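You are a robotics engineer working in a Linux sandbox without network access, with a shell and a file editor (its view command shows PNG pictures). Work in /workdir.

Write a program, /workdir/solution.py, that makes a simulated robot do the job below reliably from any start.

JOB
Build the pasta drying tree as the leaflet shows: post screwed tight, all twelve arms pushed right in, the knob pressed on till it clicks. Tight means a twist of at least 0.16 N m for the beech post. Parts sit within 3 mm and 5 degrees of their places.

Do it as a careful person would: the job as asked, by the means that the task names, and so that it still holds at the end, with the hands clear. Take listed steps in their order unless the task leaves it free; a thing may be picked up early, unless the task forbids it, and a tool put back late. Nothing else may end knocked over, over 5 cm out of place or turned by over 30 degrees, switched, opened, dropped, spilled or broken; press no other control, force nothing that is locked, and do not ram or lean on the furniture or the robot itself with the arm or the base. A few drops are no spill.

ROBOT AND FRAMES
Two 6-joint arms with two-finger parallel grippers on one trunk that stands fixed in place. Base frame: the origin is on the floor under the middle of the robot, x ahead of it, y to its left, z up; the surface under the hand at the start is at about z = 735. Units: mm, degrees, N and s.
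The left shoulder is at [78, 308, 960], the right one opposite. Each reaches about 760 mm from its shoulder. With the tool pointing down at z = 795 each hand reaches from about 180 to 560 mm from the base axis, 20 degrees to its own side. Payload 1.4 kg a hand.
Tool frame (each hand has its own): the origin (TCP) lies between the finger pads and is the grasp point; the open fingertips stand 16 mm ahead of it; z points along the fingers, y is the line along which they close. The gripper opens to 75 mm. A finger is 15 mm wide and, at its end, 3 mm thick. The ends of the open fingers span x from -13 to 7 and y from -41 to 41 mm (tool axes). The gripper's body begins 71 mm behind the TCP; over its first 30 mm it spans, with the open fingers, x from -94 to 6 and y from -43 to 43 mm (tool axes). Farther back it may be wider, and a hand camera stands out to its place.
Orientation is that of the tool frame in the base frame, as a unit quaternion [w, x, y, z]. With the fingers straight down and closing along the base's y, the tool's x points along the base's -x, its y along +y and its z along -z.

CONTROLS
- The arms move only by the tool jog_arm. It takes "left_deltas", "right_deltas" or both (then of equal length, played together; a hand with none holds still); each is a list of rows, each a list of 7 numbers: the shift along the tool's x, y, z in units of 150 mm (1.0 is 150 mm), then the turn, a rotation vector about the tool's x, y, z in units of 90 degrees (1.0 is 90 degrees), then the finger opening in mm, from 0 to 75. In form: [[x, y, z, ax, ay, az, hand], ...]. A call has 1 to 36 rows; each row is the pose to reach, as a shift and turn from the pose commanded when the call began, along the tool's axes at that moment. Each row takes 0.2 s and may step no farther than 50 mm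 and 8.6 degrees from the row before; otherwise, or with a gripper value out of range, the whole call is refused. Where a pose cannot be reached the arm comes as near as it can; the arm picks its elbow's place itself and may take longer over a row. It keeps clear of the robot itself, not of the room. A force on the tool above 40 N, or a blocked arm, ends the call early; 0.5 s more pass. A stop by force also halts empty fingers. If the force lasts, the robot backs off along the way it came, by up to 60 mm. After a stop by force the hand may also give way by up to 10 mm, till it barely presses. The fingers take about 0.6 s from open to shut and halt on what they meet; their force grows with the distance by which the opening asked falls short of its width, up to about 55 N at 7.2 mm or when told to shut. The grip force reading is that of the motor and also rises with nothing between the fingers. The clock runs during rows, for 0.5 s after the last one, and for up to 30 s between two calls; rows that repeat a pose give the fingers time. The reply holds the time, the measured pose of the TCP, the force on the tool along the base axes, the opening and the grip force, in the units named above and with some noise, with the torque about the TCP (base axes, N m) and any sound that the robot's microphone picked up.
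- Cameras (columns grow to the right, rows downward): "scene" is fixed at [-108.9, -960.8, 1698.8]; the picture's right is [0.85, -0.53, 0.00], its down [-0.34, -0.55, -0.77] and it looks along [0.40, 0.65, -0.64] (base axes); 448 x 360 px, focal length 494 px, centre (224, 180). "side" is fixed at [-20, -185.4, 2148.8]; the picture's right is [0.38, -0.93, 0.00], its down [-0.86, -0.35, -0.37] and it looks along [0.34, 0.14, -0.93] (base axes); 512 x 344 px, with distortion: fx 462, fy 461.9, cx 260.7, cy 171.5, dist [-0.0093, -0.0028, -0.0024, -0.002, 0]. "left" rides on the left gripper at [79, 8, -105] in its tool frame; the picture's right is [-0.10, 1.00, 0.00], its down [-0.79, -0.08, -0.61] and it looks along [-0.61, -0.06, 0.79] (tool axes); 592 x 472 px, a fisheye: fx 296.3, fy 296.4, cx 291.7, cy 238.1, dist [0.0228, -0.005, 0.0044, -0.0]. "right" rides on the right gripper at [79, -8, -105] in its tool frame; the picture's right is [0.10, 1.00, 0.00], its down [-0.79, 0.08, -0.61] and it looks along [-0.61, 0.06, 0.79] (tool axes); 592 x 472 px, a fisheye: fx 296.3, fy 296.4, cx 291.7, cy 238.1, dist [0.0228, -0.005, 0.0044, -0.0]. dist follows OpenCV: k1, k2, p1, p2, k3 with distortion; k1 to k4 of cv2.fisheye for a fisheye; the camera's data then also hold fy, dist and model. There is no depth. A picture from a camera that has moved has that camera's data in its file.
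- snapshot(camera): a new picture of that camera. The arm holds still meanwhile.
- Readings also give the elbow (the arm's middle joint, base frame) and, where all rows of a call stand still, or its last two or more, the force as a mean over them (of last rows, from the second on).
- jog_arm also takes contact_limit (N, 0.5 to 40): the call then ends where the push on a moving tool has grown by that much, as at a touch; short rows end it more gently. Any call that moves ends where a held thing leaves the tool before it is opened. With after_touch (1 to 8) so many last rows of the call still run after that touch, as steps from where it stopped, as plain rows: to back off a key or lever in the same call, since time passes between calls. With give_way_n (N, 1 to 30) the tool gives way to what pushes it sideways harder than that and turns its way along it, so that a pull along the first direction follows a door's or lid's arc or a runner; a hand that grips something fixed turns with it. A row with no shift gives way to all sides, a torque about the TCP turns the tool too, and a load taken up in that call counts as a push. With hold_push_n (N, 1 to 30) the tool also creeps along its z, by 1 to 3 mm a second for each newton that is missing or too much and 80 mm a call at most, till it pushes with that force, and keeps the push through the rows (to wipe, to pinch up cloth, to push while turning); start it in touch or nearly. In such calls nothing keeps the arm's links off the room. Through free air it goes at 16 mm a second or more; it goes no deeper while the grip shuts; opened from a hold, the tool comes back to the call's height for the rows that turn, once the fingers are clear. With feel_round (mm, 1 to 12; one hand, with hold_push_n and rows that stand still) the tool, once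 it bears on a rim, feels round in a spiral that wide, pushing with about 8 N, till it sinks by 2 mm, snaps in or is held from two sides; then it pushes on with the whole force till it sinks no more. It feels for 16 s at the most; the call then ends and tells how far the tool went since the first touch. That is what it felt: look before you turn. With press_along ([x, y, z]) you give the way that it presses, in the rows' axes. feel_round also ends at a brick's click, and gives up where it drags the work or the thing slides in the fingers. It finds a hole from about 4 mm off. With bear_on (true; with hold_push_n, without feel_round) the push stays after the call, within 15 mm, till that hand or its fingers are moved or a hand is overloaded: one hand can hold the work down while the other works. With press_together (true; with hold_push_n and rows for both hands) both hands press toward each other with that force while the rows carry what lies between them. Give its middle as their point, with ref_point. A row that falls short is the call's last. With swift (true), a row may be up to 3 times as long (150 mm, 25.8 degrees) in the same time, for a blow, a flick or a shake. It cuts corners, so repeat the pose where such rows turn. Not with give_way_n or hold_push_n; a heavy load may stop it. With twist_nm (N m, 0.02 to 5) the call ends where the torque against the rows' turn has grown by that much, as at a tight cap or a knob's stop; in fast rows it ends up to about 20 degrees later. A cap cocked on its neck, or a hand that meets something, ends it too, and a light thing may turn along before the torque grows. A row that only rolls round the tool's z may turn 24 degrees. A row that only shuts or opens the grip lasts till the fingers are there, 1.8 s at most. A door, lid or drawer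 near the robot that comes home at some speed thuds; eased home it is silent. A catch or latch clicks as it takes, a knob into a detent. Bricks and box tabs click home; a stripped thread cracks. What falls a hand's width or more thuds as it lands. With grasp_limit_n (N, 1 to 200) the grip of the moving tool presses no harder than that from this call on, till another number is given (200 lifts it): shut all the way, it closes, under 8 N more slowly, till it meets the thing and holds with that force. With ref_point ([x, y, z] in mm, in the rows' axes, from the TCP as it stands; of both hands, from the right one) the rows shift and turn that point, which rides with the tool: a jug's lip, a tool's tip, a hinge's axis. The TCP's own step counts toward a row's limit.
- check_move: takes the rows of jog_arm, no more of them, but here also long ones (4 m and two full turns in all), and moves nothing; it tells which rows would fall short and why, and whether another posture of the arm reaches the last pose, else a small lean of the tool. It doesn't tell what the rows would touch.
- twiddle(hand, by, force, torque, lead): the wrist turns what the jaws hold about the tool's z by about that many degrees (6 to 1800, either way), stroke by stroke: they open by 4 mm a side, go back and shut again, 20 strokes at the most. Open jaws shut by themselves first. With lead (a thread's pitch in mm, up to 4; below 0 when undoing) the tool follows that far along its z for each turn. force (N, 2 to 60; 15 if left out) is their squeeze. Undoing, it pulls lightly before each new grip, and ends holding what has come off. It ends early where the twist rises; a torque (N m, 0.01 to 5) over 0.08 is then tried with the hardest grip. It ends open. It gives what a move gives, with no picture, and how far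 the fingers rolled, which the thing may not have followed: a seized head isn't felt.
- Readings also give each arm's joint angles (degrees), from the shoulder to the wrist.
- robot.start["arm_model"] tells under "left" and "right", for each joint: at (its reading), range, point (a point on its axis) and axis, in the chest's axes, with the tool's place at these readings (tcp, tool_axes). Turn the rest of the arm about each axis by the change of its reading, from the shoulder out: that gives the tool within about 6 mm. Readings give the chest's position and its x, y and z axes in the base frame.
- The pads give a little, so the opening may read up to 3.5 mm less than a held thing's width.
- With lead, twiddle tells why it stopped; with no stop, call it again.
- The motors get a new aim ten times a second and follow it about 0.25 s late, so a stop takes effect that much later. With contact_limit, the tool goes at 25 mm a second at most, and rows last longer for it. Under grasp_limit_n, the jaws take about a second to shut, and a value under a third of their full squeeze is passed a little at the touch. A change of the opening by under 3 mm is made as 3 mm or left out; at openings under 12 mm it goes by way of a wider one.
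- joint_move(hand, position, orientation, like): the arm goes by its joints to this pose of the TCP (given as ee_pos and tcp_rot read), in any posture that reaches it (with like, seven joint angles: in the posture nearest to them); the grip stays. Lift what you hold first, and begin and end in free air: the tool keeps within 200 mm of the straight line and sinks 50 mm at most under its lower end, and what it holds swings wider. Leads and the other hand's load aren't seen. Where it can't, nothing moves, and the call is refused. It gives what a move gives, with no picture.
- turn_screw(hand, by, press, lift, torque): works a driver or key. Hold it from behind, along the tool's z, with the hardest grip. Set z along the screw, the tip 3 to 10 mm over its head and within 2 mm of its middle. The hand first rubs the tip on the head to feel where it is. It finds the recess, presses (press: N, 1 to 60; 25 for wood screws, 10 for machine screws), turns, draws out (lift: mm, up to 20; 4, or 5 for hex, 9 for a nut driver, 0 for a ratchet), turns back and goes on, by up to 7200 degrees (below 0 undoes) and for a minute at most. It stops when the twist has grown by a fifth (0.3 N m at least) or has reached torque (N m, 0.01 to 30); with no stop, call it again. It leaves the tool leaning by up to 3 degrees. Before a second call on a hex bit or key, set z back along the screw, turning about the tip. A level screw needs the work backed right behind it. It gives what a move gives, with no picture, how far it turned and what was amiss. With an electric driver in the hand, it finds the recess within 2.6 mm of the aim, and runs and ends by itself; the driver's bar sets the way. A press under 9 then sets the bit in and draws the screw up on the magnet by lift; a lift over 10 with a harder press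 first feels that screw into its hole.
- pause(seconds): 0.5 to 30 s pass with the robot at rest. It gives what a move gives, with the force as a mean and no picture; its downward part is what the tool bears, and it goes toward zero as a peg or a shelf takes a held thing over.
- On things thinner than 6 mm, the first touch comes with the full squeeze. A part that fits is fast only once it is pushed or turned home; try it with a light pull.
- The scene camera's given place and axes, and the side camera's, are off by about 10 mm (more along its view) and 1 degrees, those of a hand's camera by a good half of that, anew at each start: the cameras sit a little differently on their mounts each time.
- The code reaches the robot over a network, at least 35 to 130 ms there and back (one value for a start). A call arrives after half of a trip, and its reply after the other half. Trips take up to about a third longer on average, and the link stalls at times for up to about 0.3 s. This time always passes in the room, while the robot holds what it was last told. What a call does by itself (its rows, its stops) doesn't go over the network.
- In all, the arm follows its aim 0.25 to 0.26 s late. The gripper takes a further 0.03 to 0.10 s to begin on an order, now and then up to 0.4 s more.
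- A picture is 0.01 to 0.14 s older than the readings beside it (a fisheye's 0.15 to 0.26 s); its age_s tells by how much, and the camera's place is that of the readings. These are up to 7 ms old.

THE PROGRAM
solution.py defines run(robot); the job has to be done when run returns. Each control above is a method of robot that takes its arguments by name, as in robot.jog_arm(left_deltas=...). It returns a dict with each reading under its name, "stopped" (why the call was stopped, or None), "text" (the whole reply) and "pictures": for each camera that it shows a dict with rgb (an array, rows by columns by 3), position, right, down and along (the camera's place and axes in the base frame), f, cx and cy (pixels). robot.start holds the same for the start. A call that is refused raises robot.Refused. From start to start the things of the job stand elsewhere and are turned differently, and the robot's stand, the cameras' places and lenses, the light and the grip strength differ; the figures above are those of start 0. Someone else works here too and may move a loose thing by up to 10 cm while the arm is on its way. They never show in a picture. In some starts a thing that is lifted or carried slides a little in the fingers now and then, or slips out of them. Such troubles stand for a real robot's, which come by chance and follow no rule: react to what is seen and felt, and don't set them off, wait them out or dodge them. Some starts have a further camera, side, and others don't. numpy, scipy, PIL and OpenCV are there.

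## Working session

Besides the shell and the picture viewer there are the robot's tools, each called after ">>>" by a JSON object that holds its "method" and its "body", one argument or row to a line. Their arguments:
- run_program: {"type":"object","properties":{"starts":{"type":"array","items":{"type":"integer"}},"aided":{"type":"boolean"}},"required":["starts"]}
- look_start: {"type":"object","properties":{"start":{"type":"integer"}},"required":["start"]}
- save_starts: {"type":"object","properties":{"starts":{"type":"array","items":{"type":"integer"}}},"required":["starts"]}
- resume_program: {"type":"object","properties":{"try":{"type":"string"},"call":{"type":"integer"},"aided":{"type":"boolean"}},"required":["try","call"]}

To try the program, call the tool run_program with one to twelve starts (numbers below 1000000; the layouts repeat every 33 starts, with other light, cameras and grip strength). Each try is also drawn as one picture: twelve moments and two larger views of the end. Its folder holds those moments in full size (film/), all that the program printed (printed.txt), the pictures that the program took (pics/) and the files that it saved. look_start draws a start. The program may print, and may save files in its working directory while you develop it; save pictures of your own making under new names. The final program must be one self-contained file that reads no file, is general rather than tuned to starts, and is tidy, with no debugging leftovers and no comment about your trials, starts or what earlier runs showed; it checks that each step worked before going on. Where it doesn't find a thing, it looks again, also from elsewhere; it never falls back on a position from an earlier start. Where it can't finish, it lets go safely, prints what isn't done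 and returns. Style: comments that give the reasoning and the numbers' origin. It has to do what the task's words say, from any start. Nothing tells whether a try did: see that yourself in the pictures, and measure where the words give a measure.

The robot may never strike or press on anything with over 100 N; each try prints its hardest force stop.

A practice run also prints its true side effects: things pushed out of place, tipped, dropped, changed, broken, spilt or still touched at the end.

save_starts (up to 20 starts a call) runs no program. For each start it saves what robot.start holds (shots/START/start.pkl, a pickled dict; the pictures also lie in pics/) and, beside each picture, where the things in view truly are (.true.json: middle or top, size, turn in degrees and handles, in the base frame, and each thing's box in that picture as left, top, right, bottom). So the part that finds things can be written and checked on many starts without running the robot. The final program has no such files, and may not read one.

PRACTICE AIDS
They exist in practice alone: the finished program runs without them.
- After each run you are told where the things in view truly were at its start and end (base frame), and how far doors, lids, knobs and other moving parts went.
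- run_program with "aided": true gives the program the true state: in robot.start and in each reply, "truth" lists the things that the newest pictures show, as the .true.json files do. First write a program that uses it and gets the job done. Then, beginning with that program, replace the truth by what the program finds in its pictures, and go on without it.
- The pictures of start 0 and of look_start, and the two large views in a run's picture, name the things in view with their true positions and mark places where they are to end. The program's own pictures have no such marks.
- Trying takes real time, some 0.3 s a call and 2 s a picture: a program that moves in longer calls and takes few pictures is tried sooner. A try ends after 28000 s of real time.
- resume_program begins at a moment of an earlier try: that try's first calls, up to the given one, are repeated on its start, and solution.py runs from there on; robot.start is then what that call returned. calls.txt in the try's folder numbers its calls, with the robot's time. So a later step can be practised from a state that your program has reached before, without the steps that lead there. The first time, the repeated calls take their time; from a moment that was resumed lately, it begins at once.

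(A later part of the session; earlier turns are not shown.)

```bash
cd /workdir && cat src/p4_job.py
```

```text
# ---------------------------------------------------------------- handling

# Joint readings from which the two cameras see the whole table from some 40 cm up. The wrist
# turns both ways between them, so that its errors can be told from the other joints'.
SURVEY = np.array([[-5, -5, 92, 86, 90, 0], [5, 12, 78, 72, 95, 75],
                   [30, 5, 85, 70, 90, 0], [-5, 10, 80, 78, 85, -80]], float)
REST = np.array([-35.0, 0, 90, 85, 90, 0])      # out to the side, clear of the tree and the other arm
HOVER = 60.0                                    # how far short of a grasp the hand stops to look
SPARE = 18.0                                    # how much wider than a thing the fingers open
AROUND = np.arange(0, 360, 15)
IN_THE_PADS = np.array([1, 0, 1, 0, 1, 0])      # a held thing can slide along them, and turn between them


def knob_grasps(turns, pitches, back=4):
    """By the ball; at pitch 0 from straight above a standing knob."""
    turn, pitch = combinations(turns, pitches)
    return backed(frame(pointing(turn, pitch), BALL_Z * Z), back)


def rod_grasps(turns, heights, leans, backs=(4,), flips=(0,)):
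    """From the side of the post or a dowel, leaning towards its origin; at turn 0 along its x."""
    turn, height, lean, back, flip = combinations(turns, heights, leans, backs, flips)
    return backed(frame(pointing(turn, 90 - lean, flip), height[:, None] * Z), back)


def flat(shift, turn):
    """The spread of a thing that rests at a known height."""
    return np.array([shift, shift, 0.4, 0.1, 0.1, turn])


class Handler(Rig):
    """Picks things up and puts them down."""

    passing = None                              # a thing that is only being taken elsewhere
    tree = None                                 # foot and post once they are joined, and all that is added

    def scene(self, *first):
        """The things worth fitting to a picture, these ones first."""
        return list(first) + [t for t in self.things
                              if t.solids and t.pose is not None and not t.holder and t not in first]

    def check(self, arm, thing, complaint):
        """Looks at a thing and its surroundings; it has to be where it is thought to be."""
        view, fits = self.look(arm, *self.scene(thing))
        if (fits[0] or 0) < 0.5 or self.lies_reversed(thing, [view]):
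            raise Mishap(f"the {thing.name} {complaint}")

    def lies_reversed(self, thing, views):
        """Whether a lying knob fits better end for end; its pose is then turned round.

        The outline is much the same both ways, so the dark hole in its collar counts too.
        """
        if thing.name != "knob" or thing.pose[2, 2] > 0.7:
            return False
        before, scores = (self.P.copy(), thing.pose), []
        for pose in (thing.pose, swung(thing.pose, carry(thing.pose, (BALL_Z + BALL_R) / 2 * Z), 180 * Z)):
            self.put(thing, pose, [4, 4, 1, 2, 2, 10])
            fits = [(view, self.match(view, thing)) for view in views]
            scores.append(np.mean([fit.share + knob_hole(view, nudged(pose, fit.twist))
                                   for view, fit in fits if fit] or [0]))
        dbg("knob ends", np.array(scores))  #D
        if scores[1] > scores[0]:
            return True
        self.P, thing.pose = before
        return False

    def free_table(self, without):
        """For each cell, the distance to anything on the table but these things."""
        return np.minimum(self.clutter, distance_to(covered(self.solids(without, frames=True), 0)))

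    def crowd(self, thing):
        """The loose things of its kind that lie within a finger's room of a thing."""
        line = carry(thing.pose, np.outer(np.linspace(0, DOWEL_L, 8), Z))
        return [t for t in self.scene() if t.name == thing.name and t is not thing and not t.fast
                and to_segment(line, *t.solids_at(t.pose)[0][1:3]).min() < RACK_PITCH - 7]

    def opening(self, thing):
        return min(75, thing.width + (SPARE / 3 if self.crowd(thing) else SPARE))

    def picking(self, arm, thing, tools):
        """How well a hand gets at a thing. At a pinch, its slim fingers wedge a crowd apart."""
        score = self.ease(arm, tools, [thing], self.opening(thing), (0, HOVER))
        if score.max() == -np.inf and self.crowd(thing):
            score = self.ease(arm, tools, [thing] + self.crowd(thing), self.opening(thing), (0, HOVER)) - 60
        return score

    def rest(self, *arms):
        self.travel({arm: REST for arm in arms if norm(arm.told - REST) > 4})

    def take(self, picks):
        """Grips things, {arm: (thing, grasp in its frame)}, after a last look at each from close by."""
        self.rest(*(arm for arm in self.arms if arm not in picks and not self.held(arm)))
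        goals = {arm: arm.reading_for(backed(thing.pose @ grasp, HOVER)) for arm, (thing, grasp) in picks.items()}
        self.travel(goals, min(self.opening(thing) for thing, _ in picks.values()))
        moves = {}
        for arm, (thing, grasp) in picks.items():
            self.loosen(thing, thing.freedom * [1, 1, 1, 0.5, 0.5, 0.5])
            # A dowel in its hole is seen end on against the post, so the tree is the better guide.
            self.check(arm, self.tree if self.tree and thing.fast else thing, "is not where it was")
            halfway = self.line(arm, backed(thing.pose @ grasp, HOVER / 2))
            rows = self.rows(arm, np.vstack([halfway, self.line(arm, thing.pose @ grasp, halfway[-1])]), STEADY)
            moves[arm] = rows + rows[-1:]
        self.shyness = 0.0
        if not self.play(moves) or self.leant:
            self.shyness = 12.0
            raise Mishap("a hand met something on its way to a grasp")
        self.settle({arm: thing.pose @ grasp for arm, (thing, grasp) in picks.items()}, 2.5)
        # A finger that bears on the table would rub as it shuts.
        self.glide({arm: shifted(arm.tool(), 1.5 * Z) for arm in picks if arm.force[2] > 10}, GENTLE)
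        self.squeeze({arm: 0 for arm in picks}, grasp_limit_n=200)
        missed = [arm for arm, (thing, _) in picks.items() if abs(arm.width + 1 - thing.width) > 3]
        for arm, (thing, grasp) in picks.items():
            if arm not in missed:
                # The flat pads bring what they close on into their middle plane, the tool's y = 0.
                pose, height = inv(arm.tool()) @ thing.pose, grasp[2, 3]
                axis = unit(pose[:3, 2] * [1, 0, 1])
                pose = along(axis, carry(pose, height * Z) * [1, 0, 1] - height * axis, pose[:3, 0])
                self.put(thing, arm.tool() @ pose, 0.3 * np.ones(6), arm)
                self.loosen(thing, IN_THE_PADS, arm.tool())
                arm.load = thing.weight
        if missed:
            raise Mishap(f"the {missed[0].name} hand missed the {picks[missed[0]][0].name}")

    def lift(self, arms, by=45):
        """Lifts what the hands hold straight up, and sees how it sits in the fingers."""
        paths = {arm: self.line(arm, shifted(arm.tool(), by * Z), relative=True) for arm in arms}
        self.play({arm: self.rows(arm, self.within_reach(arm, path), STEADY) for arm, path in paths.items()})
        for arm in arms:
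            self.see_held(self.picture(arm), *self.held(arm))

    def see_held(self, view, thing, slides=(0, 3, 10)):
        """Fits a held thing. It may have slid by about these mm, but the farther, the better it has to fit."""
        before, best = self.P.copy(), (0.6, None)
        for rung, slide in enumerate(slides):
            self.loosen(thing, slide * IN_THE_PADS, thing.holder.tool())
            fit = self.match(view, thing)
            self.P = before.copy()
            if fit and not fit.surprising and fit.share - 0.08 * rung >= best[0]:
                best = fit.share - 0.08 * rung, fit
            if best[0] > 0.85:
                break
        if best[1]:
            self.learn(best[1])
        return bool(best[1])

    def let_go(self, arm, spread, pose=None):
        """From now on the held thing stands by itself; the fingers have yet to open."""
        thing, = self.held(arm)
        self.put(thing, thing.world() if pose is None else pose, spread)
        arm.load = 0.0

    def withdraw(self, *arms):
        """Opens the fingers and backs them off."""
        moves = {}
        for arm in arms:
            opening = min(75, arm.width + SPARE) if arm.grip == 0 else arm.grip
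            path = self.within_reach(arm, self.line(arm, backed(arm.tool(), HOVER), arm.read), opening)
            moves[arm] = [(arm.read, arm.grip)] + [(arm.read, opening)] * 3 + self.rows(arm, path, BRISK, opening)
            moves[arm] += moves[arm][-1:]
        if self.play(moves):
            self.catch_up(arms)

    def plan(self, thing, grasps, targets, costs):
        """The arm, grasp and target with which a thing is best moved; None if there are none."""
        best, opening = (-np.inf, None), thing.width + SPARE
        for arm in self.arms:
            if self.held(arm):
                continue
            picking = self.picking(arm, thing, thing.pose @ grasps)
            picking -= 0.4 * thing.weight * abs(grasps[:, 2, 3] - thing.solids[0].b[2] / 2)
            order = [i for i in np.argsort(-picking)[:150] if picking[i] > -np.inf]
            tools = targets @ grasps[order][:, None]
            hope = picking[order][:, None] - costs + np.minimum(leeway(arm.rough_reading_for(tools)), 20)
            for i, j in [np.unravel_index(np.argsort(-hope, None)[:700], hope.shape)] if order else []:
                score = picking[order][i] - costs[j] + self.ease(arm, tools[i, j], [thing], opening, (0, HOVER))
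                k = score.argmax()
                if score[k] > best[0]:
                    best = score[k], (arm, grasps[order[i[k]]], targets[j[k]])
        dbg("plan", thing.name, best[0], best[1] and (best[1][0].name, place(best[1][2]), (thing.pose @ best[1][1])[:3, 2], (best[1][2] @ best[1][1])[:3, 2]))  #D
        return best[1]

    def put_down(self, arm, target):
        thing, = self.held(arm)
        self.travel({arm: arm.reading_for(shifted(target @ inv(thing.pose), 35 * Z))})
        self.glide({arm: shifted(target @ inv(thing.pose), -0.5 * Z)}, 10, relative=True)
        self.let_go(arm, [4, 4, 1, 1, 1, 4], target)
        self.withdraw(arm)

    def move(self, thing, arm, grasp, target):
        """Picks a thing up and puts it down on the table again."""
        self.passing = thing
        self.take({arm: (thing, grasp)})
        self.lift([arm])
        self.put_down(arm, target)
        self.passing = None
        self.check(arm, thing, "did not stay as it was put down")

    def places(self, thing, lying):
        """Poses on free table, lying (with x down) or standing, and what their nearness to things costs."""
        length, radius = thing.solids[-1].b[2] * lying, thing.width / 2
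        x, y, turn = combinations(np.arange(240, 580, 30), np.arange(-480, 490, 30), np.arange(0, 360, 30))
        middles = np.c_[x, y, 0 * x + TABLE + lying * (radius - 0.5)]
        under = middles + np.linspace(-0.5, 0.5, 9)[:, None, None] * length * heading(turn)
        free = self.free_table([thing])[cell_of(under)].min(0) - radius
        poses = frame(spin(2, turn) @ along(X if lying else Z, x=-Z)[:3, :3], under[0])
        cost = np.maximum(0, 45 - free) + norm(middles - place(thing.world())) / 30
        return poses[free > 15], cost[free > 15]

    def lay_down(self, thing, grasps, next_grasps, takers):
        """Lays a round thing in the open, where one of these arms finds one of the next grasps easy."""
        targets, cost = self.places(thing, True)
        order = np.argsort(cost)[:1200]
        targets, cost = targets[order], cost[order]
        cost -= np.max([self.ease(arm, targets @ grasp, [thing], thing.width + SPARE, (0, HOVER))
                        for arm in takers for grasp in next_grasps], 0)
        order = np.argsort(cost)[np.unique(np.geomspace(1, np.isfinite(cost).sum() + 1, 170).astype(int) - 1)]
        roll = inv(along(thing.pose[:3, 2], place(thing.pose), -Z)) @ thing.pose
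        plan = self.plan(thing, grasps, targets[order] @ roll, cost[order])
        if plan is None:
            raise Mishap(f"no way to move the {thing.name}")
        self.move(thing, *plan)

    def put_away(self, arm):
        """Puts what a hand holds on the table, standing or lying as it now is."""
        thing, = self.held(arm)
        now = thing.world()
        lying = now[2, 2] < 0.7
        targets, cost = self.places(thing, lying)
        order = np.argsort(cost)[:600]
        targets = targets[order] @ (inv(along(now[:3, 2], place(now), -Z)) @ now if lying else frame())
        for above in (0, 4, 8, 16):             # the fingers may reach below a thin thing
            score = self.ease(arm, shifted(targets, above * Z) @ inv(thing.pose), [thing], thing.width + SPARE)
            if score.max() > -np.inf:
                return self.put_down(arm, shifted(targets[np.argmax(score - cost[order])], above * Z))
        raise Mishap(f"no place to put the {thing.name} down")
```

```bash
cd /workdir && cat src/p5_post.py | head -330
```

```text
# ---------------------------------------------------------------- the job

FOOT_DRAG = 7.0                                 # N that slide the foot over the table
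STROKE_LEAN = 19.0                              # with more, the gripper's body would touch the post
STROKE_GRASP = rod_grasps([0], [85], [STROKE_LEAN])[0]      # low, so that a stroke cannot tip the foot
CLUTCH = 30.0                                   # N of grip: turns the foot along, slips before it strips
THREAD_TURN = 1080.0                            # the thread is three turns long
FACING = 15.0                                   # a level is fitted with its holes so far left of the y axis
# Near the outer end and inside the rack's rail; the second depth takes a dowel off the bare table.
DOWEL_GRASPS = rod_grasps([0], (98, 92), (33, 27), (7, 12), [180])
ROLL = np.linspace(12, 35, 6)                   # the higher the level, the more the hands roll forwards
AGAINST_SAG = np.array([-1.8, -0.6])            # aimed high and far: a touch drags a tip down and nearer
END_FOR_END = frame(spin(0, 180), DOWEL_L * Z)
# Where the shut fingers push, z out of them: their flat edge under the camera, or the back of either.
PUSH_FACES = [along(X, [6, 0, -2])] + [along([0, way, 0.17], [-5, 5.6 * way, -2]) for way in (1, -1)]
PROUD = 1.5                                     # an arm that stands out farther is pushed in again
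CHECKS = 4                                      # how often at the most the arms are looked over
GONE = 0.35                                     # a thing that is elsewhere fits by less, a half hidden one by more
TRIES_A_STEP, MISHAPS = 6, 20                   # when to give up


def middle(pose):
    return carry(pose, DOWEL_L / 2 * Z)


class Job(Handler):

    def __init__(self, robot):
        super().__init__(robot)
        self.racks = {arm: self.add("rack", RACK, RACK_RAILS) for arm in self.arms}
        self.foot = self.add("foot", FOOT, STUD, width=2 * STUD_R)
        self.post = self.add("post", POST, width=2 * POST_R, weight=0.26)
        self.knob = self.add("knob", KNOB, width=2 * BALL_R)
        self.foot.fast = True
        self.dowels = []                        # the arms that are not yet part of the tree
        self.fitted = []                        # and those that are
        self.checks, self.proud = CHECKS, {}    # the checks still due, and what the last one found amiss
        self.spot = None                        # where the tree is built
        self.screwed, self.tight, self.level, self.capped = 0.0, False, 0, False

    def retire(self, *things):
        for thing in things:
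            self.things.remove(thing)

    # ---- finding

    def review(self, views, *things):
        """Fits things to pictures taken before; for each, how well it fits those that show it.

        From one side a thing may pass for another behind it, so the best fit counts only half.
        """
        fits = []
        for view in views:
            self.drift(view.arm, view.q)
            fits.append([self.see(view, thing, doubt=False) for thing in things])
        shown = [[fit for fit in column if fit is not None] or [0] for column in zip(*fits)]
        dbg("review", [(t.name, np.array(column)) for t, column in zip(things, shown)])  #D
        return np.array([(max(column) + np.mean(column)) / 2 for column in shown])

    def adopt(self, thing, guesses, views, spread):
        """Takes the likeliest of the guessed poses and fits it."""
        thing.pose = None
        if guesses:
            self.put(thing, max(guesses, key=lambda pose: sum(v.likeness(thing, pose) for v in views)), spread)
            self.lies_reversed(thing, views)
            if self.review(views, thing) > 0.7:
                return True
        thing.pose = None
        return False

    def find_racks(self, views):
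        """A rack's six dowels make a known pattern, which calibrates the arm above it."""
        for arm, rack in self.racks.items():
            own = [view for view in views if view.arm is arm]
            pose, best = guess_rack(own, arm.side)
            if pose is None:
                raise Mishap(f"the {arm.name} rack was not found")
            self.put(rack, pose, flat(4, 2))
            self.drift(arm, best.q)
            self.tie(rack, best)
            self.review(sorted(own, key=lambda view: norm(view.q - best.q)), rack)
        if self.review(views, *self.racks.values()).min() < 0.65:
            raise Mishap("the racks were not found")
        for rack in self.racks.values():
            for _, a, b, _ in rack.solids_at(rack.pose):
                self.dowels.append(self.add("dowel", DOWEL, width=2 * DOWEL_R))
                self.put(self.dowels[-1], along(b - a, a, -Z), flat(1, 0.3))
                self.loosen(self.dowels[-1], [0, 0, 5, 0, 0, 0], self.dowels[-1].pose)
            rack.solids = []

    def find_foot(self, views):
        return self.adopt(self.foot, guess_foot(views), views, flat(8, 0.1))

    def find_post(self, views):
        post = self.post
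        post.solids, post.holes = POST[:1], []
        found = self.adopt(post, guess_post(views, self.solids([post], frames=True)), views, [6, 6, 5, 2, 2, 2])
        post.solids, post.holes = list(POST), list(HOLES)
        if not found:
            return False
        pose, score = turned_to_holes(views, post.pose, HOLES, may_flip=post.pose[2, 2] < 0.5)
        self.put(post, pose, [3, 3, 3, 1, 1, 1])
        self.loosen(post, [0, 0, 2, 0, 0, 3], pose)
        return score > 0.8 and self.review(views, post) > 0.7

    def find_knob(self, views):
        return self.adopt(self.knob, guess_knob(views), views, [4, 4, 1, 3, 3, 10])

    def find_tree(self, views):
        """The foot tells where the tree is; its arms, or else its holes, tell how it is turned."""
        tree = self.tree
        whole = Thing("tree", tree.solids + tree.frame)

        def best_turned(poses, turns):
            return max((pose @ frame(spin(2, turn)) for pose in poses for turn in turns if self.level or not turn),
                       key=lambda pose: sum(view.likeness(whole, pose) for view in views))

        last, tree.holes = tree.pose, tree.holes * bool(self.level)
        guess = best_turned([last] + [shifted(foot, FOOT_H * Z) for foot in guess_foot(views)], range(0, 180, 6))
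        if not self.adopt(tree, [guess], views, flat(8, 3)):
            self.put(tree, last, flat(8, 5))    # much of it may be hidden; the next close look will tell
            if not self.tight:
                self.find_fallen_post(views)
        elif self.level:
            tree.pose = best_turned([tree.pose], np.arange(-6, 7, 1.5))
        elif self.tight and not self.find_holes(views):
            raise Mishap("the post's holes were not found")

    def find_fallen_post(self, views):
        """If the post lies on the table again, it and the foot are parts once more."""
        self.things += [self.foot, self.post]
        self.foot.pose = self.post.holder = None
        if self.find_post(views) and self.post.pose[2, 2] < 0.7:
            self.retire(self.tree)
            self.tree = None
        else:
            self.retire(self.foot, self.post)

    def find_dowel(self, dowel, views):
        """A lost arm lies somewhere, or sticks in one of the holes in hand."""
        known = self.solids(frames=True)

        def is_new(pose):
            return min(to_segment(middle(pose), s.a, s.b) for s in known) > DOWEL_R + 2

        holes = [self.tree.pose @ in_hole(self.level, half, depth) for half in (0, 1)
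                 for depth in (6, 12, HOLE_DEPTH) if self.tight]
        dowel.fast = self.adopt(dowel, list(filter(is_new, holes)), views, [1.5, 1.5, 1, 2, 2, 2])
        if dowel.fast or self.adopt(dowel, guess_dowel(views, known), views, [4, 4, 4, 3, 3, 3]) and is_new(dowel.pose):
            return True
        dowel.pose = None
        return False

    def find_holes(self, views):
        tree = self.tree
        pose, score = turned_to_holes(views, tree.pose, HOLES, may_flip=False)
        dbg("hole slide", pose[2, 3] - tree.pose[2, 3])  #D
        tree.pose, tree.holes = frame(pose[:3, :3], place(tree.pose)), list(HOLES)
        self.loosen(tree, [0, 0, 0, 0, 0, 4])
        return score > 0.25 and self.review(views, tree) > 0.5

    def map_table(self, views):
        """Where low things lie that are not tracked, or the table ends, and where the leaflet is."""
        bare = np.max([from_above([view], TABLE)["table"] for view in views], 0) > 0.6
        bare |= covered(self.solids(frames=True), 7)
        other = cv2.morphologyEx(np.uint8(~bare), cv2.MORPH_OPEN, np.ones((3, 3))) > 0
        self.clutter = distance_to(other)
        # The leaflet leans away, so from here it covers the plane from its lower edge backwards.
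        white = (from_above(views, TABLE)["marble"] > 0.5) & other & (GRID[..., 0] > 520)
        self.leaflet = distance_to(cv2.morphologyEx(np.uint8(white), cv2.MORPH_OPEN, np.ones((7, 7))) > 0)

    def survey(self):
        """Looks over the whole table, searches anew for whatever is not where it was, and returns the pictures."""
        views = []
        for q in SURVEY:
            goals = {}
            for arm in self.arms:               # each as low as the tree and what the hand holds allow
                poses = (q + self.variety * self.random.uniform(-1, 1, 6) * [1, 0.5, 0.5, 0, 1, 3]
                         + np.outer(np.arange(6), [-4, -3, -7, 6, 0, 0]))
                goals[arm] = poses[np.minimum(self.clearance(arm, poses, width=75, partner=()), 30).argmax()]
            self.travel(goals, 75)
            for arm in self.arms:
                views.append(self.picture(arm))
                if not self.held(arm):
                    self.see_fingers(views[-1])
        if any(rack.solids for rack in self.racks.values()):
            self.find_racks(views)
        if self.tree:
            self.find_tree(views)
        known = [thing for thing in self.scene() if thing is not self.tree]
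        for thing in known:
            self.loosen(thing, 3 * thing.freedom)
        for thing, fit in zip(known, self.review(views, *known)):
            if fit < 0.65:
                thing.pose = None
        for thing, find in ((self.foot, self.find_foot), (self.post, self.find_post), (self.knob, self.find_knob)):
            if thing in self.things and thing.pose is None and not find(views):
                thing.pose = None
                raise Mishap(f"the {thing.name} was not found")
        for dowel in self.dowels:
            if dowel.pose is None and not self.find_dowel(dowel, views):
                break
        self.map_table(views)
        if self.tree is None:
            self.spot = self.work_spot([self.knob, self.post])
        return views

    # ---- making room

    def work_spot(self, without):
        """Where both arms reach well, clear of the racks, with a free way for the foot to get there."""
        x, y = combinations(np.arange(330, 470, 10), np.arange(-130, 140, 10))
        spots, now = np.c_[x, y, 0 * x + TABLE], place(self.foot.pose)
        free = self.free_table([self.foot] + without) - FOOT_R
        way = free[cell_of(now + np.linspace(0, 1, 15)[:, None, None] * (spots - now))]
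        wanted = np.minimum(12, free[cell_of(now)] + np.linspace(0, 30, 15))[:, None]
        dowels = [s for dowel in self.dowels if dowel.pose is not None for s in dowel.solids_at(dowel.pose)]
        apart = np.min([to_segment(spots, s.a, s.b) for s in dowels], 0)
        # Beyond these bounds a wrist nears its stop, or an arm its full stretch, at the lowest holes.
        beyond = np.maximum.reduce([y - 90, -70 - y, x - 440, 0 * x])
        cost = (20 * np.maximum(0, wanted - way).max(0) + np.maximum(0, 220 - apart) + 3 * beyond
                + (x - 390) ** 2 / 100 + y ** 2 / 400 + 0.05 * norm(spots - now))
        dbg("spot", spots[cost.argmin()], cost.min(), apart[cost.argmin()], way[:, cost.argmin()].min())  #D
        return spots[cost.argmin()]

    def park_knob(self):
        """Stands the knob up where the tree's arms will not overhang it.

        A lying knob is taken aslant one way and set down aslant the other way. Where its
        surroundings forbid that, it is first laid down in the open.
        """
        knob = self.knob
        foot = place((self.tree or self.foot).pose)
        for _ in range(4):
            x, y = combinations(np.arange(240, 540, 20), np.arange(-540, 550, 20))
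            spots = np.vstack([np.c_[x, y, 0 * x + TABLE], np.r_[place(knob.pose)[:2], TABLE]])
            short = np.maximum.reduce([260 - norm(spots - self.spot), 130 - to_segment(spots, foot, self.spot),
                                       75 - self.free_table([knob])[cell_of(spots)], 0 * spots[:, 0]])
            stands = knob.pose[2, 2] > 0.9
            if stands and short[-1] < short.min() + 25:
                return
            cost = short + norm(spots - place(knob.pose)) / 25
            good = [i for i in np.argsort(cost) if short[i] < short.min() + 15]
            turn, i = combinations(np.arange(0, 360, 30), good[:120:4])
            plan = self.plan(knob, knob_grasps(AROUND, (0, 15, 30) if stands else (-52, -47, -42, 42, 47, 52)),
                             frame(spin(2, turn), spots[i]), cost[i])
            if plan:
                self.move(knob, *plan)
            else:
                pitches = np.outer([1, -1], [60, 75, 90, 105, 120, 135]).ravel()
                self.lay_down(knob, knob_grasps(np.arange(0, 360, 7.5), pitches, 8), knob_grasps([0], [52]), self.arms)
        raise Mishap("the knob would not stand")

    def stud_grasp(self, arm, to):
        """The best grasp of the stud by the fingertips for dragging the foot to a place, and its ease.

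        The stud slides along the pads, so they had better close along the way.
        """
        turn, pitch, roll = combinations(np.arange(-90, 91, 15), (0, 15, 30, 40, 48), (0, -45, 45, -90, 90))
        grasps = backed(frame(pointing(turn, pitch, roll), (FOOT_H + 9) * Z), 10)
        score = np.min([self.ease(arm, frame(p=at) @ grasps, [self.foot], 30, (0, HOVER))
                        for at in np.linspace(place(self.foot.pose), to, 4)], 0) - pitch / 8 - abs(roll) / 20
        score += 10 * abs(grasps[:, :3, 1] @ unit(to - place(self.foot.pose)))
        score[abs(grasps[:, 2, 1]) > 0.2] = -np.inf     # the lower finger would meet the foot
        return inv(frame(self.foot.pose[:3, :3])) @ grasps[score.argmax()], score.max()

    def slide_foot(self, arm, to):
        """Drags the foot by its stud, taking a third of its weight off the table."""
        foot = self.foot
        for near_enough in (20, 20, 30):
            if norm(to - place(foot.pose)) < near_enough:
                return
            grasp, score = self.stud_grasp(arm, to)
            if score == -np.inf:
                raise Mishap("the foot is out of reach")
            self.take({arm: (foot, grasp)})
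            way = (to - place(foot.world())) * [1, 1, 0]
            goal = shifted(arm.tool(), way)
            path = self.line(arm, goal)
            rows = self.rows(arm, np.vstack([path[0], pushing(arm, path, FOOT_DRAG * unit(way) + 3 * Z)]), 15)
            if self.play({arm: rows + rows[-1:]}) and norm(place(goal - arm.tool())) > 6:
                self.glide({arm: shifted(arm.tool(), place(goal - arm.tool()) * [1, 1, 0])}, 10, relative=True)
            self.let_go(arm, flat(8, 0.1), frame(p=np.r_[place(arm.tool() @ inv(grasp))[:2], TABLE]))
            self.withdraw(arm)
            self.check(arm, foot, "got away")
        if norm(to - place(foot.pose)) > 30:
            raise Mishap("the foot did not slide to its place")

    # ---- setting one thing on another

    def centre_over(self, arm, base, height):
        """Holds a thing 5 mm over a point on the base's axis, and returns the tool's pose for touching it.

        One view tells depth poorly, so the other hand looks from two sides.
        """
        thing, = self.held(arm)
        helper = self.other(arm)
        self.loosen(thing, [1, 0.5, 1, 0.5, 1, 0.5], arm.tool())
        view = self.picture(arm)
        self.see_held(view, thing)
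        self.see(view, base)
        unlike = [(azimuth(arm.tool()[:3, 2]), 15)]
        for turn in range(6):
            if turn < 2:
                self.travel({helper: self.viewpoint(helper, carry(base.pose, (height + 15) * Z), 110, unlike)}, 75)
                unlike.append((azimuth(helper.tool()[:3, 2]), 80))
            view, (fit,) = self.look(helper, base)
            if (fit or 0) < GONE:
                raise Mishap(f"the {base.name} is not where it was")
            seen, now = self.see_held(view, thing), thing.world()
            goal = along(Z, carry(base.pose, (height + (5 if turn else 12)) * Z), now[:3, 0])
            off = gap(now, goal)
            dbg(thing.name, "off", off)  #D
            # The circling that follows finds some 3 mm, so each further look asks for less.
            if turn > 1 and (seen or turn > 3) and max(norm(off[:2]), norm(off[3:])) < 0.5 + turn / 2:
                return shifted(goal, -5 * Z) @ inv(thing.pose)
            self.glide({arm: goal @ inv(thing.pose)}, GENTLE, relative=True)
        raise Mishap(f"the {thing.name} could not be centred")

    def feel(self, seats, force, wide):
        """Rows that take tools to poses and circle there with a light push; seats: {arm: (pose, way)}.

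        Friction holds a tip still, so the circles are wider than the offset that they find.
        """
        moves = {}
        for arm, (seat, way) in seats.items():
            count = np.arange(20)
            radii = wide * np.minimum(np.minimum(count / 9, 1), (19 - count) / 3)
```

```bash
cd /workdir && sed -n 330,520p src/p5_post.py; cat harness.py hs.sh t_arms.py seat.py go.py src/dev_head.py src/dev_tail.py build.py
```

```text
            radii = wide * np.minimum(np.minimum(count / 9, 1), (19 - count) / 3)
            circles = (radii[:, None] * heading(55 * count)) @ along(way)[:3, :3].T
            path = np.vstack([paced(self.line(arm, seat, arm.q), 3),
                              pushing(arm, np.array([arm.reading_for(shifted(seat, by)) for by in circles]), force * way)])
            moves[arm] = [(q + arm.told - arm.q, 0) for q in path]
        return moves

    def holds(self, arm):
        """Tries what was just set on with a light pull; if it has taken, the foot's 9 N keep it down.

        The pull lifts a free hand by 7 mm or more, a held one by 3 at the most.
        """
        low = arm.tool()
        self.play({arm: [(pushing(arm, arm.q, pull * Z), 0) for pull in (0, 4, 8, 8, 8)]})
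        dbg("rise", (arm.tool() - low)[2, 3])  #D
        if (arm.tool() - low)[2, 3] < 4.8:
            self.play({arm: [(arm.reading_for(low), 0)] * 2})
            return True
        self.glide({arm: shifted(low, 25 * Z)})
        return False

    # ---- the post

    def stroke_range(self, arm, grasp, at):
        """The widest clockwise run (120 at most) in which a hand can hold the upright post: span, start."""
        turns = np.arange(270, -271, -10)
        tools = frame(spin(2, turns), at) @ grasp
        q = arm.rough_reading_for(tools)
        good = (leeway(q) > 8) & (self.ease(arm, tools, [self.post, self.foot, self.tree], 75) > 25)
        (span, start), begin = (0, 0), 0
        for i in range(1, len(turns)):
            if not (good[i] and good[i - 1] and abs(q[i] - q[i - 1]).max() < 25):
                begin = i
            span, start = max((span, start), (turns[begin] - turns[i], turns[begin]))
        return min(span, 120), start - max(0, span - 120) / 2

    def plan_post(self):
        """The arm and the grasp that can both pick the post up and start it on its thread, or None."""
        best = (40, None)
        for arm in self.arms:
            for height, lean in zip(*combinations(np.arange(65, 190, 15), (STROKE_LEAN, 5))):
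                span = self.stroke_range(arm, rod_grasps([0], [height], [lean])[0], self.spot + FOOT_H * Z)[0]
                grasps = rod_grasps(np.arange(0, 360, 10), [height], [lean])
                tools = self.post.pose @ grasps
                score = (self.ease(arm, tools, [self.post], 2 * POST_R + SPARE, (0, HOVER)) - 12 * tools[:, 2, 2]
                         + span / 6 + lean / 4 - abs(height - 90) / 10)
                if span >= 50 and score.max() > best[0]:
                    best = score.max(), (arm, grasps[score.argmax()])
                    note = height, lean, span  #D
        dbg("post plan", best[0], best[1] and (best[1][0].name, note))  #D
        return best[1]

    def holding_upright(self, arm, at, part):
        """Joint readings that hold the post upright at a place, so far through a stroke; and its span."""
        grasp = inv(self.post.pose)
        grasp = frame(spin(2, -azimuth(grasp[:3, 2]))) @ grasp
        span, start = self.stroke_range(arm, grasp, at)
        if span == 0:
            raise Mishap("the post cannot be held upright")
        return arm.reading_for(frame(spin(2, start - part * span), at) @ grasp), span

    def fetch_post(self):
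        foot, post = self.foot, self.post
        reach = {arm: self.stud_grasp(arm, place(foot.pose))[1] for arm in self.arms}
        if min(reach.values()) < 25:
            # Only one hand gets at the foot, and that one may be needed for the post.
            self.slide_foot(max(reach, key=reach.get), self.work_spot([]))
            self.spot = self.work_spot([post])
        plan = self.plan_post()
        if plan is None:
            self.lay_down(post, rod_grasps(AROUND, np.arange(50, 200, 15), (-15, 0, 15), flips=(0, 180)),
                          rod_grasps([0], [95], [STROKE_LEAN]), self.arms)
            plan = self.plan_post()
        if plan is None:
            raise Mishap("the post is out of reach")
        self.take({plan[0]: (post, plan[1])})
        self.lift([plan[0]], 50)

    def mount_post(self):
        """Brings the foot to the work spot and starts the post on its thread."""
        foot, post = self.foot, self.post
        arm, helper = post.holder, self.other(post.holder)
        if norm(self.spot - place(foot.pose)) > 20:
            self.travel({arm: self.holding_upright(arm, np.array([400, 400 * arm.side, TABLE + 70]), 0.5)[0]})
            self.slide_foot(helper, self.spot)
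        # Under a firm push the post's end hardly slides, so later tries feel lighter, wider and deeper.
        for push, wide, deeper in ((5, 3.5, 3), (1, 5, 5), (1, 6.5, 8)):
            self.rest(helper)
            q, span = self.holding_upright(arm, carry(foot.pose, (FOOT_H + STUD_H + 22) * Z), 0)
            self.travel({arm: q})
            seat = shifted(self.centre_over(arm, foot, FOOT_H + STUD_H), -deeper * Z)
            self.rest(helper)
            lag, centre = arm.told - arm.q, place(seat @ post.pose)
            turning = pushing(arm, paced(self.arc(arm, seat, centre, -span, -Z), BRISK), -5 * Z)
            self.play({arm: self.feel({arm: (seat, -Z)}, push, wide)[arm] + [(q + lag, 0) for q in turning]})
            if self.holds(arm):
                self.tree, self.screwed, arm.load = self.add("tree", TREE), span, 0.0
                self.put(self.tree, frame(p=np.r_[place(post.world())[:2], TABLE + FOOT_H]), flat(3, 0.1))
                self.retire(foot, post)
                return
        raise Mishap("the post does not take the thread")

    def swing_back(self, arm, start):
        """Opens the fingers round the post and takes them to where a stroke starts."""
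        centre = place(self.tree.pose)
        back = wrap(start - azimuth(arm.tool()[:3, 2]) - 60) + 60
        ending = frame(spin(2, start - back), centre) @ STROKE_GRASP
        path = np.vstack([self.line(arm, ending, arm.read), self.arc(arm, ending, centre, back)])
        self.play({arm: [(arm.read, 72)] * 2 + self.rows(arm, path, TRAVEL, 72)})

    def stroke(self, arm, start, angle, shift):
        """Grips the post and turns it clockwise; returns the twist at the end."""
        centre = place(self.tree.pose)
        path = self.arc(arm, frame(spin(2, start), centre) @ STROKE_GRASP, centre, -angle, shift)
        self.play({arm: [(path[0], grip) for grip in (72, 52, 0, 0)] + self.rows(arm, path, 60, 0)},
                  grasp_limit_n=CLUTCH)
        dbg("twist", arm.torque)  #D
        if abs(arm.width + 1 - 2 * POST_R) > 4:
            raise Mishap(f"the {arm.name} hand missed the post")
        now = np.r_[place(arm.tool() @ inv(STROKE_GRASP))[:2], centre[2]]
        self.put(self.tree, frame(spin(2, -angle) @ self.tree.pose[:3, :3], now), flat(3, 8))
        return arm.torque[2]

    def facing(self):
        """By how much the holes of the level in hand are turned left from the y axis."""
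        return azimuth(self.tree.pose[:3, 0]) + HOLE_TURN * self.level - 90

    def screw_post(self):
        """Turns the post till the foot turns along, and on till the lowest holes face the hands.

        The foot's friction on the table, some 0.4 N m (12 N at about 50 mm, friction 0.7), is
        then the twist on the thread: well over the 0.16 N m asked. The other hand watches the
        foot. A stroke gives up to two signs, its twist and the foot's turn; three are asked for.
        """
        tree = self.tree
        ranges = {arm: self.stroke_range(arm, STROKE_GRASP, place(tree.pose)) for arm in self.arms}
        arm = max(self.arms, key=lambda arm: ranges[arm][0] + 25 * (arm.grip == 0))
        helper, (span, start) = self.other(arm), ranges[arm]
        if span < 40:
            raise Mishap("the post is out of reach")
        if helper.grip == 0:
            self.withdraw(helper)
        begin = frame(spin(2, start), place(tree.pose)) @ STROKE_GRASP
        if arm.grip:
            self.rest(helper)
            self.travel({arm: arm.reading_for(backed(begin, HOVER))}, 72)
            self.glide({arm: begin})
        else:
            self.swing_back(arm, start)
        sweep = self.arc(arm, begin, place(tree.pose), -span)[::6]
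        self.travel({helper: self.viewpoint(helper, carry(tree.pose, 50 * Z), 145, partner=sweep)}, 75)
        before, twist, signs = None, 0, 0
        left, angle, follows = None, span, 1.0
        for _ in range(28):
            tree.holes = []
            view, (fit,) = self.look(helper, tree)
            if (fit or 0) < GONE:
                raise Mishap("the tree is not where it was")
            pattern = veins(view, place(tree.pose))
            if before is not None and self.screwed > THREAD_TURN - 150:
                signs += int(has_turned(before, pattern)) + int(twist > 0.15)
            before, self.tight = pattern, self.tight or signs >= 3
            if self.tight:
                if not self.find_holes([view, self.picture(arm)]):
                    raise Mishap("the post's holes were not found")
                was, left = left, (self.facing() - FACING + 15) % 180 - 15
                dbg("facing", wrap(self.facing(), 180), left)  #D
                if left < 7:
                    self.withdraw(arm)
                    self.rest(*self.arms)
                    return
                if was is not None:             # the pads creep, so the tree makes only a part of a stroke
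                    follows = np.clip((wrap(was - left - 60, 180) + 60) / angle + 0.15, 0.4, 1)
                angle = min(span, 7 + left / follows)
            twist = self.stroke(arm, start, angle, self.homeward(angle / 10) - (not signs) * THREAD_PITCH * angle / 360 * Z)
            self.screwed += angle
            self.swing_back(arm, start)
        raise Mishap("the post does not get tight")

    def homeward(self, most):
        """A shift of the tree towards the work spot; while it turns it slides easily."""
        way = (self.spot - place(self.tree.pose)) * [1, 1, 0]
        return unit(way) * np.clip(norm(way) - 8, 0, most)
"""harness.py exp=h.py starts.. : runs the job with perfect arms and no pictures, from recorded surveys (cached) or from the truth"""
from fakebot import *
import traceback,time
from lay import truth
def from_truth(g,s):
    r=Plain(g,'/workdir/runs/011_start9'); g['DBG']['robot']=r; job=g['Job'](r); G=type('G',(),g); Z=G.Z
    for arm in job.arms: arm.told=arm.read=arm.q=G.SURVEY[3].copy()
    T=truth(s); clutter=G.GRID[...,0]<200
    for arm,rack in job.racks.items():
        d=[t for t in T if t['name']=='dowel arm' and t['centre'][1]*arm.side>0]; c=np.array([t['centre'] for t in d]); yaw=d[0]['yaw']; a=g['heading'](yaw+90)
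        u=c@a; mid=c.mean(0)+a*((u.min()+u.max())/2-u.mean())
        if len(d)<6: mid=mid+a*arm.side*(190-np.ptp(u))/2
        job.put(rack,g['frame'](g['spin'](2,yaw),mid),g['flat'](1,1))
        for _,p,q,_ in rack.solids_at(rack.pose):
            job.dowels.append(job.add('dowel',G.DOWEL,width=12)); job.put(job.dowels[-1],g['along'](q-p,p,-Z),g['flat'](1,1))
        rack.solids=[]
    for t in T:
        c=np.array(t['centre'],float); tl=np.radians(t['tilt']); ax=g['heading'](t['yaw']-90)*np.sin(tl)+Z*np.cos(tl)
        if t['name']=='marble foot': job.put(job.foot,g['frame'](p=np.r_[c[:2],735]),np.ones(6))
        if t['name']=='beech post': job.put(job.post,g['along'](ax,c-125*ax),np.ones(6))
        if t['name']=='red top knob': job.put(job.knob,g['along'](ax,c-22.5*ax),np.ones(6))
        if t['name']=='post holder': clutter|=g['norm'](G.GRID[...,:2]-c[:2])<42
    job.leaflet=g['distance_to'](G.GRID[...,0]>710); job.clutter=g['distance_to'](clutter|(G.GRID[...,0]>690)); job.spot=job.work_spot([job.knob,job.post])
    return job
def state(g,s,fresh=False):
    f=f'/tmp/rp/state{s}.bin'; g['DBG']['file']=None
    if not os.path.exists(f):
        D=[d for d in sorted(glob.glob(f'/workdir/runs/0*_start*')) if int(d.split('start')[1])%33==int(s) and os.path.exists(d+'/calls.jsonl') and d[14:17]>='007' and d[14:17]!='012' and len(glob.glob(d+'/pics/*.png'))>=12 and os.path.exists(d+'/dbg.txt') and open(d+'/dbg.txt').read(4).startswith(('[0]','[1]'))]
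        if D:
            r=Plain(g,D[-1]); g['DBG']['robot']=r; job=g['Job'](r); job.survey()
        else: job=from_truth(g,int(s))
        g['DBG']['n']=s; CK(job,'x'); os.rename(f'ck_{s}_x.bin',f)
    g['DBG']['robot']=None
    return g['restore'](open(f,'rb').read())
def perfect(g,job):
    J=g['Job']; job.t=0; job.pics=0; job.robot=type('R',(),dict(snapshot=lambda s,camera:0))()
    where=lambda:[f.name for f in traceback.extract_stack()[-5:-2]]
    def play(self,moves,**o):
        moves={a:r for a,r in moves.items() if r}
        if not moves: return True
        n=max(map(len,moves.values())); self.t+=.2*n+.7
        for arm,rows in moves.items():
            Q=np.array([q for q,_ in rows]); lee=g['leeway'](Q).min(); own=self.own_room(arm,Q,self.hand_balls(arm)).min()
            if lee<0: g['dbg']('WARN leeway',lee,arm.name,where(),Q[g['leeway'](Q).argmin()].round())
            if own<-3: g['dbg']('WARN body',own,arm.name,where())
            arm.told,arm.grip=rows[-1]; arm.read=arm.q=arm.told; arm.width=arm.grip or (43 if 'grasp_limit_n' in o else arm.width); arm.torque=arm.force=np.zeros(3)
            if where()[-1]=='holds' and len(rows)==5: arm.read=arm.q=rows[0][0]
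        self.heard+='snap'; self.stopped=None; return True
    def picture(self,arm): self.pics+=1; return type('V',(),dict(arm=arm,q=arm.q))
    take=J.take
    def take2(self,picks,*a,**k):
        def squeeze(o,**k):
            for arm in o: arm.grip=0; arm.width=picks[arm][0].width-1
        self.squeeze=squeeze; take(self,picks,*a,**k); del self.squeeze
    g['veins']=lambda *a:0; g['has_turned']=lambda *a:True
    def stroke(self,arm,start,angle,shift): J.stroke(self,arm,start,angle*(.5 if self.tight else 1),shift); return .3
    def bear(self,seats,forces):
        J.bear(self,seats,forces)
        for arm,(seat,_) in seats.items(): arm.q=arm.read=arm.told=arm.reading_for(seat)
    def find_holes(self,v): self.tree.holes=list(g['HOLES']); return True
    job.__class__=type('P',(J,),dict(play=play,bear=bear,picture=picture,see=lambda *a,**k:1,take=take2,find_holes=find_holes,stroke=stroke,depth=lambda s,a:19,see_held=lambda *a:True,lies_reversed=lambda *a:False,tip=lambda s,a,d:np.array([0,0,-18]) if where()[-1]=='check_seated' else J.tip(s,a,d)))
if __name__=='__main__':
    A=[a for a in sys.argv[1:] if '=' in a]; g=load(None,A); os.makedirs('/tmp/rp',exist_ok=True); os.chdir('/tmp/rp'); CK=g['checkpoint']; g['checkpoint']=lambda *a:None
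    for s in [a for a in sys.argv[1:] if '=' not in a]:
        try:
            job=state(g,s); perfect(g,job); [setattr(r,'frame',g['RACK_RAILS']) for r in job.racks.values()]; job.spot=job.work_spot([job.knob,job.post]); g['DBG']['file']=sys.stdout; g['DBG']['n']=s; t0=time.time()
            g['dry'](job)
        except Exception as e: print(s,'FAIL',repr(e),[f.name for f in traceback.extract_tb(e.__traceback__)][2:],getattr(job,'level',None) if 'job' in dir() else '') if type(e).__name__=='Mishap' else (traceback.print_exc(-3),sys.exit())
        print(s,'robot s',round(job.t),'pics',job.pics,'cpu',round(time.time()-t0,1),flush=True)
#!/bin/bash
cd /workdir; ./hh.sh ${EXP:-h1.py} ${@:-$(seq 0 32)} > /tmp/all.txt 2>&1
python3 - <<'E'
import re,collections
D=collections.defaultdict(dict)
for l in open('/tmp/all.txt'):
    m=re.match(r'\[(\d+)\] (WARN \w+|route short by) (\S+)(.*)',l)
    if m:
        k=m[2].split()[-1] if 'WARN' in m[2] else 'route'; v=float(m[3]); w=re.findall(r"'(\w+)'",m[4]); 
        if k not in D[int(m[1])] or v<D[int(m[1])][k][0]: D[int(m[1])][k]=(round(v),'/'.join(w[1:]))
    m=re.match(r'(\d+) (FAIL.*|robot s .*)',l)
    if m: D[int(m[1])][m[2][:4]]=m[2].replace('robot s ','').replace('Mishap','')[:130]
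    if 'Error' in l: print(l)
for s in sorted(D):
    if len(D[s])>1: print(s,*[f'{k}{v}' if isinstance(v,tuple) else v for k,v in D[s].items()])
print('times',[int(D[s]['robo'].split()[0]) for s in sorted(D) if 'robo' in D[s]])
E
"""t_arms.py runs..: at each recorded survey with arms fitted, the measured stand-out against the truth"""
import sys,os,glob,re,numpy as np,replay,json
for d in sys.argv[1:]:
    d=os.path.abspath(d); L=open(d+'/dbg.txt').read()
    for m in re.finditer(r'\[(\d+)\] CHECKPOINT (fit_level[1-5]|press_knob6)',L):
        n=int(m[1]); g=replay.load(d); G=type('G',(),g); F=replay.Fake(d,n-12,g)
        snaps=[c for c in F.L if c['n']<=n and c['name']=='snapshot']
        if len(snaps)<8: continue
        g['DBG']['robot']=None; job=g['restore'](open(glob.glob(d+f'/ck_{n}_{m[2]}*')[0],'rb').read())
        if any(job.held(a) for a in job.arms): pass
        views=[]
        from PIL import Image
        for c in snaps:
            cam=c['kw']['camera']; p=c['r']['pictures'][cam]; p['rgb']=np.array(Image.open(F.P[tuple(p['position'])][0]).convert('RGB')); views.append(G.View(job.arms[cam=='right'],p))
        job.fitted=[job.add('dowel',G.DOWEL) for _ in range(2*job.level)]; job.retire(*job.fitted); job.shyness=0
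        fits=[]; rv=job.review
        job.review=lambda *a:(fits.append(rv(*a)),fits[-1])[1]
        out=job.measure_arms(views)
        T={}
        for c in snaps:
            th=c['r']['truth']; th=th['things'] if isinstance(th,dict) else th
            for t in th: T[t['name'],tuple(t['centre'])]=t
        post=np.array([k[1] for k in T if k[0]=='beech post'][0]); D=np.array([k[1] for k in T if k[0]=='dowel arm'])
        true=[np.hypot(*(D[np.linalg.norm(D-G.middle(f.pose),axis=1).argmin()]-post)[:2])-79 for f in job.fitted]
        print(os.path.basename(d),n,'out',np.array(list(out.values())).round(1),'true',np.round(true,1),'fit',fits[0][1:].min().round(2),flush=True)
"""seat.py [-v] runs..: from the truth in the logs, each arm's distance from the post's axis at the end (and when it changed)"""
import sys,json,numpy as np,os
V='-v' in sys.argv
for d in [a for a in sys.argv[1:] if a!='-v']:
    S={}; 
    for l in open(d+'/calls.jsonl'):
        if '"truth"' not in l: continue
        c=json.loads(l); th=c['r'].get('truth')
        if not th or c['name']!='snapshot': continue
        th=th['things'] if isinstance(th,dict) else th
        post=[t for t in th if t['name']=='beech post' and abs(t['centre'][2]-884)<2]
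        if not post: continue
        p=post[0]
        for t in th:
            if t['name']!='dowel arm': continue
            o=np.array(t['centre'])-p['centre']; r=np.hypot(*o[:2]); lv=round((t['centre'][2]-856)/24)
            if r<92 and 0<=lv<6 and abs(t['centre'][2]-856-24*lv)<5:
                az=np.degrees(np.arctan2(o[1],o[0]))-p['yaw']-30*lv; half=int(round(az/180))%2; az=(az+90)%180-90
                S.setdefault((lv,half),[]).append((c['n'],r,az,t['centre'][2]-859-24*lv))
    E={k:v[-1] for k,v in S.items()}
    if not E: continue
    print(os.path.basename(d.rstrip('/')),len(E),'r',*[f'{E[k][1]:.0f}' for k in sorted(E)],' az',*[f'{E[k][2]:+.0f}' for k in sorted(E)])
    if V:
        for k in sorted(S):
            if max(x[1] for x in S[k])>81: print('  ',k,*[f'{n}:{r:.0f}/{a:+.0f}' for i,(n,r,a,z) in enumerate(S[k]) if i==0 or abs(r-S[k][i-1][1])>1.2 or abs(a-S[k][i-1][2])>1.5])
def experiment(job):
    fails = 0
    while job.steps_left() and fails < 4:
        if not job.attempt(job.next_step):
            fails += 1; job.attempt(job.recover, job.survey)
    job.attempt(lambda: job.recover(giving_up=True))

# ---- development only ----
DBG = dict(file=None, n=0, draw=None)
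np.set_printoptions(precision=2, suppress=True, linewidth=220, legacy='1.25')
def dbg(*a):
    if DBG['file']: print(f"[{DBG['n']}]", *[round(float(x), 2) if isinstance(x, (float, np.floating)) else x for x in a], file=DBG['file'], flush=True)
def dbg_see(view, thing, uv, fits, share, change, maha, res):
    dbg(f'  see {view.arm.name[0]} {thing.name} n={len(uv)} share={share:.2f} m={maha:.0f} res={np.median(abs(res[fits])) if fits.any() else 0:.2f}', change, dbg_off(thing, change))
    if DBG['draw']: DBG['draw'](view, thing, uv, fits)
def dbg_off(thing, change):
    name, mid = dict(dowel=('dowel arm', 75), post=('beech post', 125), tree=('beech post', 125), knob=('red top knob', 22.5), foot=('marble foot', 17.5)).get(thing.name, ('', 0))
    c = [np.array(t['centre']) for t in DBG.get('things', []) if t['name'] == name]
    if not c: return ''
    at = carry(nudged(thing.world(), change), mid * Z)
    return ('held ' if thing.holder else '') + 'off ' + str((at - min(c, key=lambda p: norm(p - at))).round(1))
def dbg_play(rig, moves, reply, count, options):
    for arm in moves:
        dbg(f'play {arm.name[0]} rows={count} t={reply["time_s"]} at', place(arm.tool()).round(1), 'lag', gap(arm.tool(), arm.tool(arm.told)).round(1), 'F', arm.force, 'w', arm.width, options or '', reply['stopped'] or '', [(k, v) for k, v in reply.items() if not k.startswith(('left_', 'right_', 'chest', 'left j', 'right j')) and k not in ('stopped', 'text', 'time_s', 'pictures', 'truth') and not k.startswith('stop')] or '')
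import pickle as _pickle, io as _io, zlib as _zlib, base64 as _b64
class _Pk(_pickle.Pickler):
    def persistent_id(s, o):
        if isinstance(o, type) and globals().get(o.__name__) is o and o.__module__ == Thing.__module__: return o.__name__
        if o is DBG.get('robot'): return '_robot'
class _Un(_pickle.Unpickler):
    def persistent_load(s, k): return DBG['robot'] if k == '_robot' else globals()[k]
def checkpoint(job, tag):
    b = _io.BytesIO(); _Pk(b).dump(job); open(f'ck_{DBG["n"]}_{tag}.bin', 'wb').write(_zlib.compress(b.getvalue())); dbg('CHECKPOINT', tag)
def restore(data):
    return _Un(_io.BytesIO(_zlib.decompress(data))).load()


# ---- development wrapper ----
import json as _json, time as _time, traceback as _tb
class _Rec:
    def __init__(s, robot):
        s._r = robot; s.Refused = robot.Refused; s.start = robot.start; s.t0 = _time.time()
        s._f = open('calls.jsonl', 'w'); s._w('start', {}, robot.start)
    def _w(s, name, kw, r):
        d = {k: v for k, v in r.items() if k != 'pictures'}
        d['pictures'] = {c: {k: v for k, v in p.items() if k != 'rgb'} for c, p in r.get('pictures', {}).items()}
        s._f.write(_json.dumps(dict(n=DBG['n'], name=name, kw=kw, r=d, real=round(_time.time() - s.t0, 1)), default=lambda o: o.tolist()) + '\n'); s._f.flush()
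        if name == 'snapshot' and r.get('truth'):
            th = r['truth']; th = th['things'] if isinstance(th, dict) else th
            DBG['things'] = th
            line = ' '.join(t['name'][:5] + str([round(v) for v in (*t['centre'], t['yaw'], t['tilt'])]).replace(' ', '') for t in th if t['name'] in ('marble foot', 'beech post', 'red top knob') or (t['name'] == 'dowel arm' and t['centre'][2] != 757))
            if line != DBG.get('truth'): dbg('TRUTH', line)
            DBG['truth'] = line
    def __getattr__(s, name):
        if name.startswith('__'): raise AttributeError(name)
        def call(**kw):
            DBG['n'] += 1
            try: r = getattr(s._r, name)(**kw)
            except s.Refused as e:
                s._w(name, kw, {'refused': str(e)}); raise
            s._w(name, kw, r); return r
        return call
_run = run
def run(robot):
    DBG['file'] = open('dbg.txt', 'w'); DBG['n'] = globals().get('FIRST_CALL', 0); DBG['robot'] = rec = _Rec(robot)
    try:
        job = restore(_b64.b64decode(STATE)) if 'STATE' in globals() else None
        if 'experiment' in globals(): experiment(job or Job(rec))
        elif job: job.finish()
        else: _run(rec)
    except Exception:
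        dbg(_tb.format_exc()); print(_tb.format_exc()[-500:])
"""build.py [final] [exp=file.py] [ck=path.bin] [out=path]"""
import sys,re,base64,glob
a=dict(x.split('=') if '=' in x else (x,1) for x in sys.argv[1:])
P=[open(f).read() for f in sorted(glob.glob('/workdir/src/p[0-9]_*.py'))]
if 'final' in a:
    s=''.join(l for l in ''.join(P).splitlines(True) if not l.rstrip().endswith('#D'))
else:
    s=P[0]+open('/workdir/src/dev_head.py').read()+''.join(P[1:])
    if 'exp' in a: s+='\n'+open(a['exp']).read()
    if 'ck' in a:
        f=glob.glob(a['ck'])[0]; n=int(f.split('ck_')[-1].split('_')[0]); s+=f'\nSTATE="{base64.b64encode(open(f,"rb").read()).decode()}"\nFIRST_CALL={n}\n'; print(f,n)
    s+=open('/workdir/src/dev_tail.py').read()
compile(s,'solution.py','exec'); open(a.get('out','/workdir/solution.py'),'w').write(s)
```

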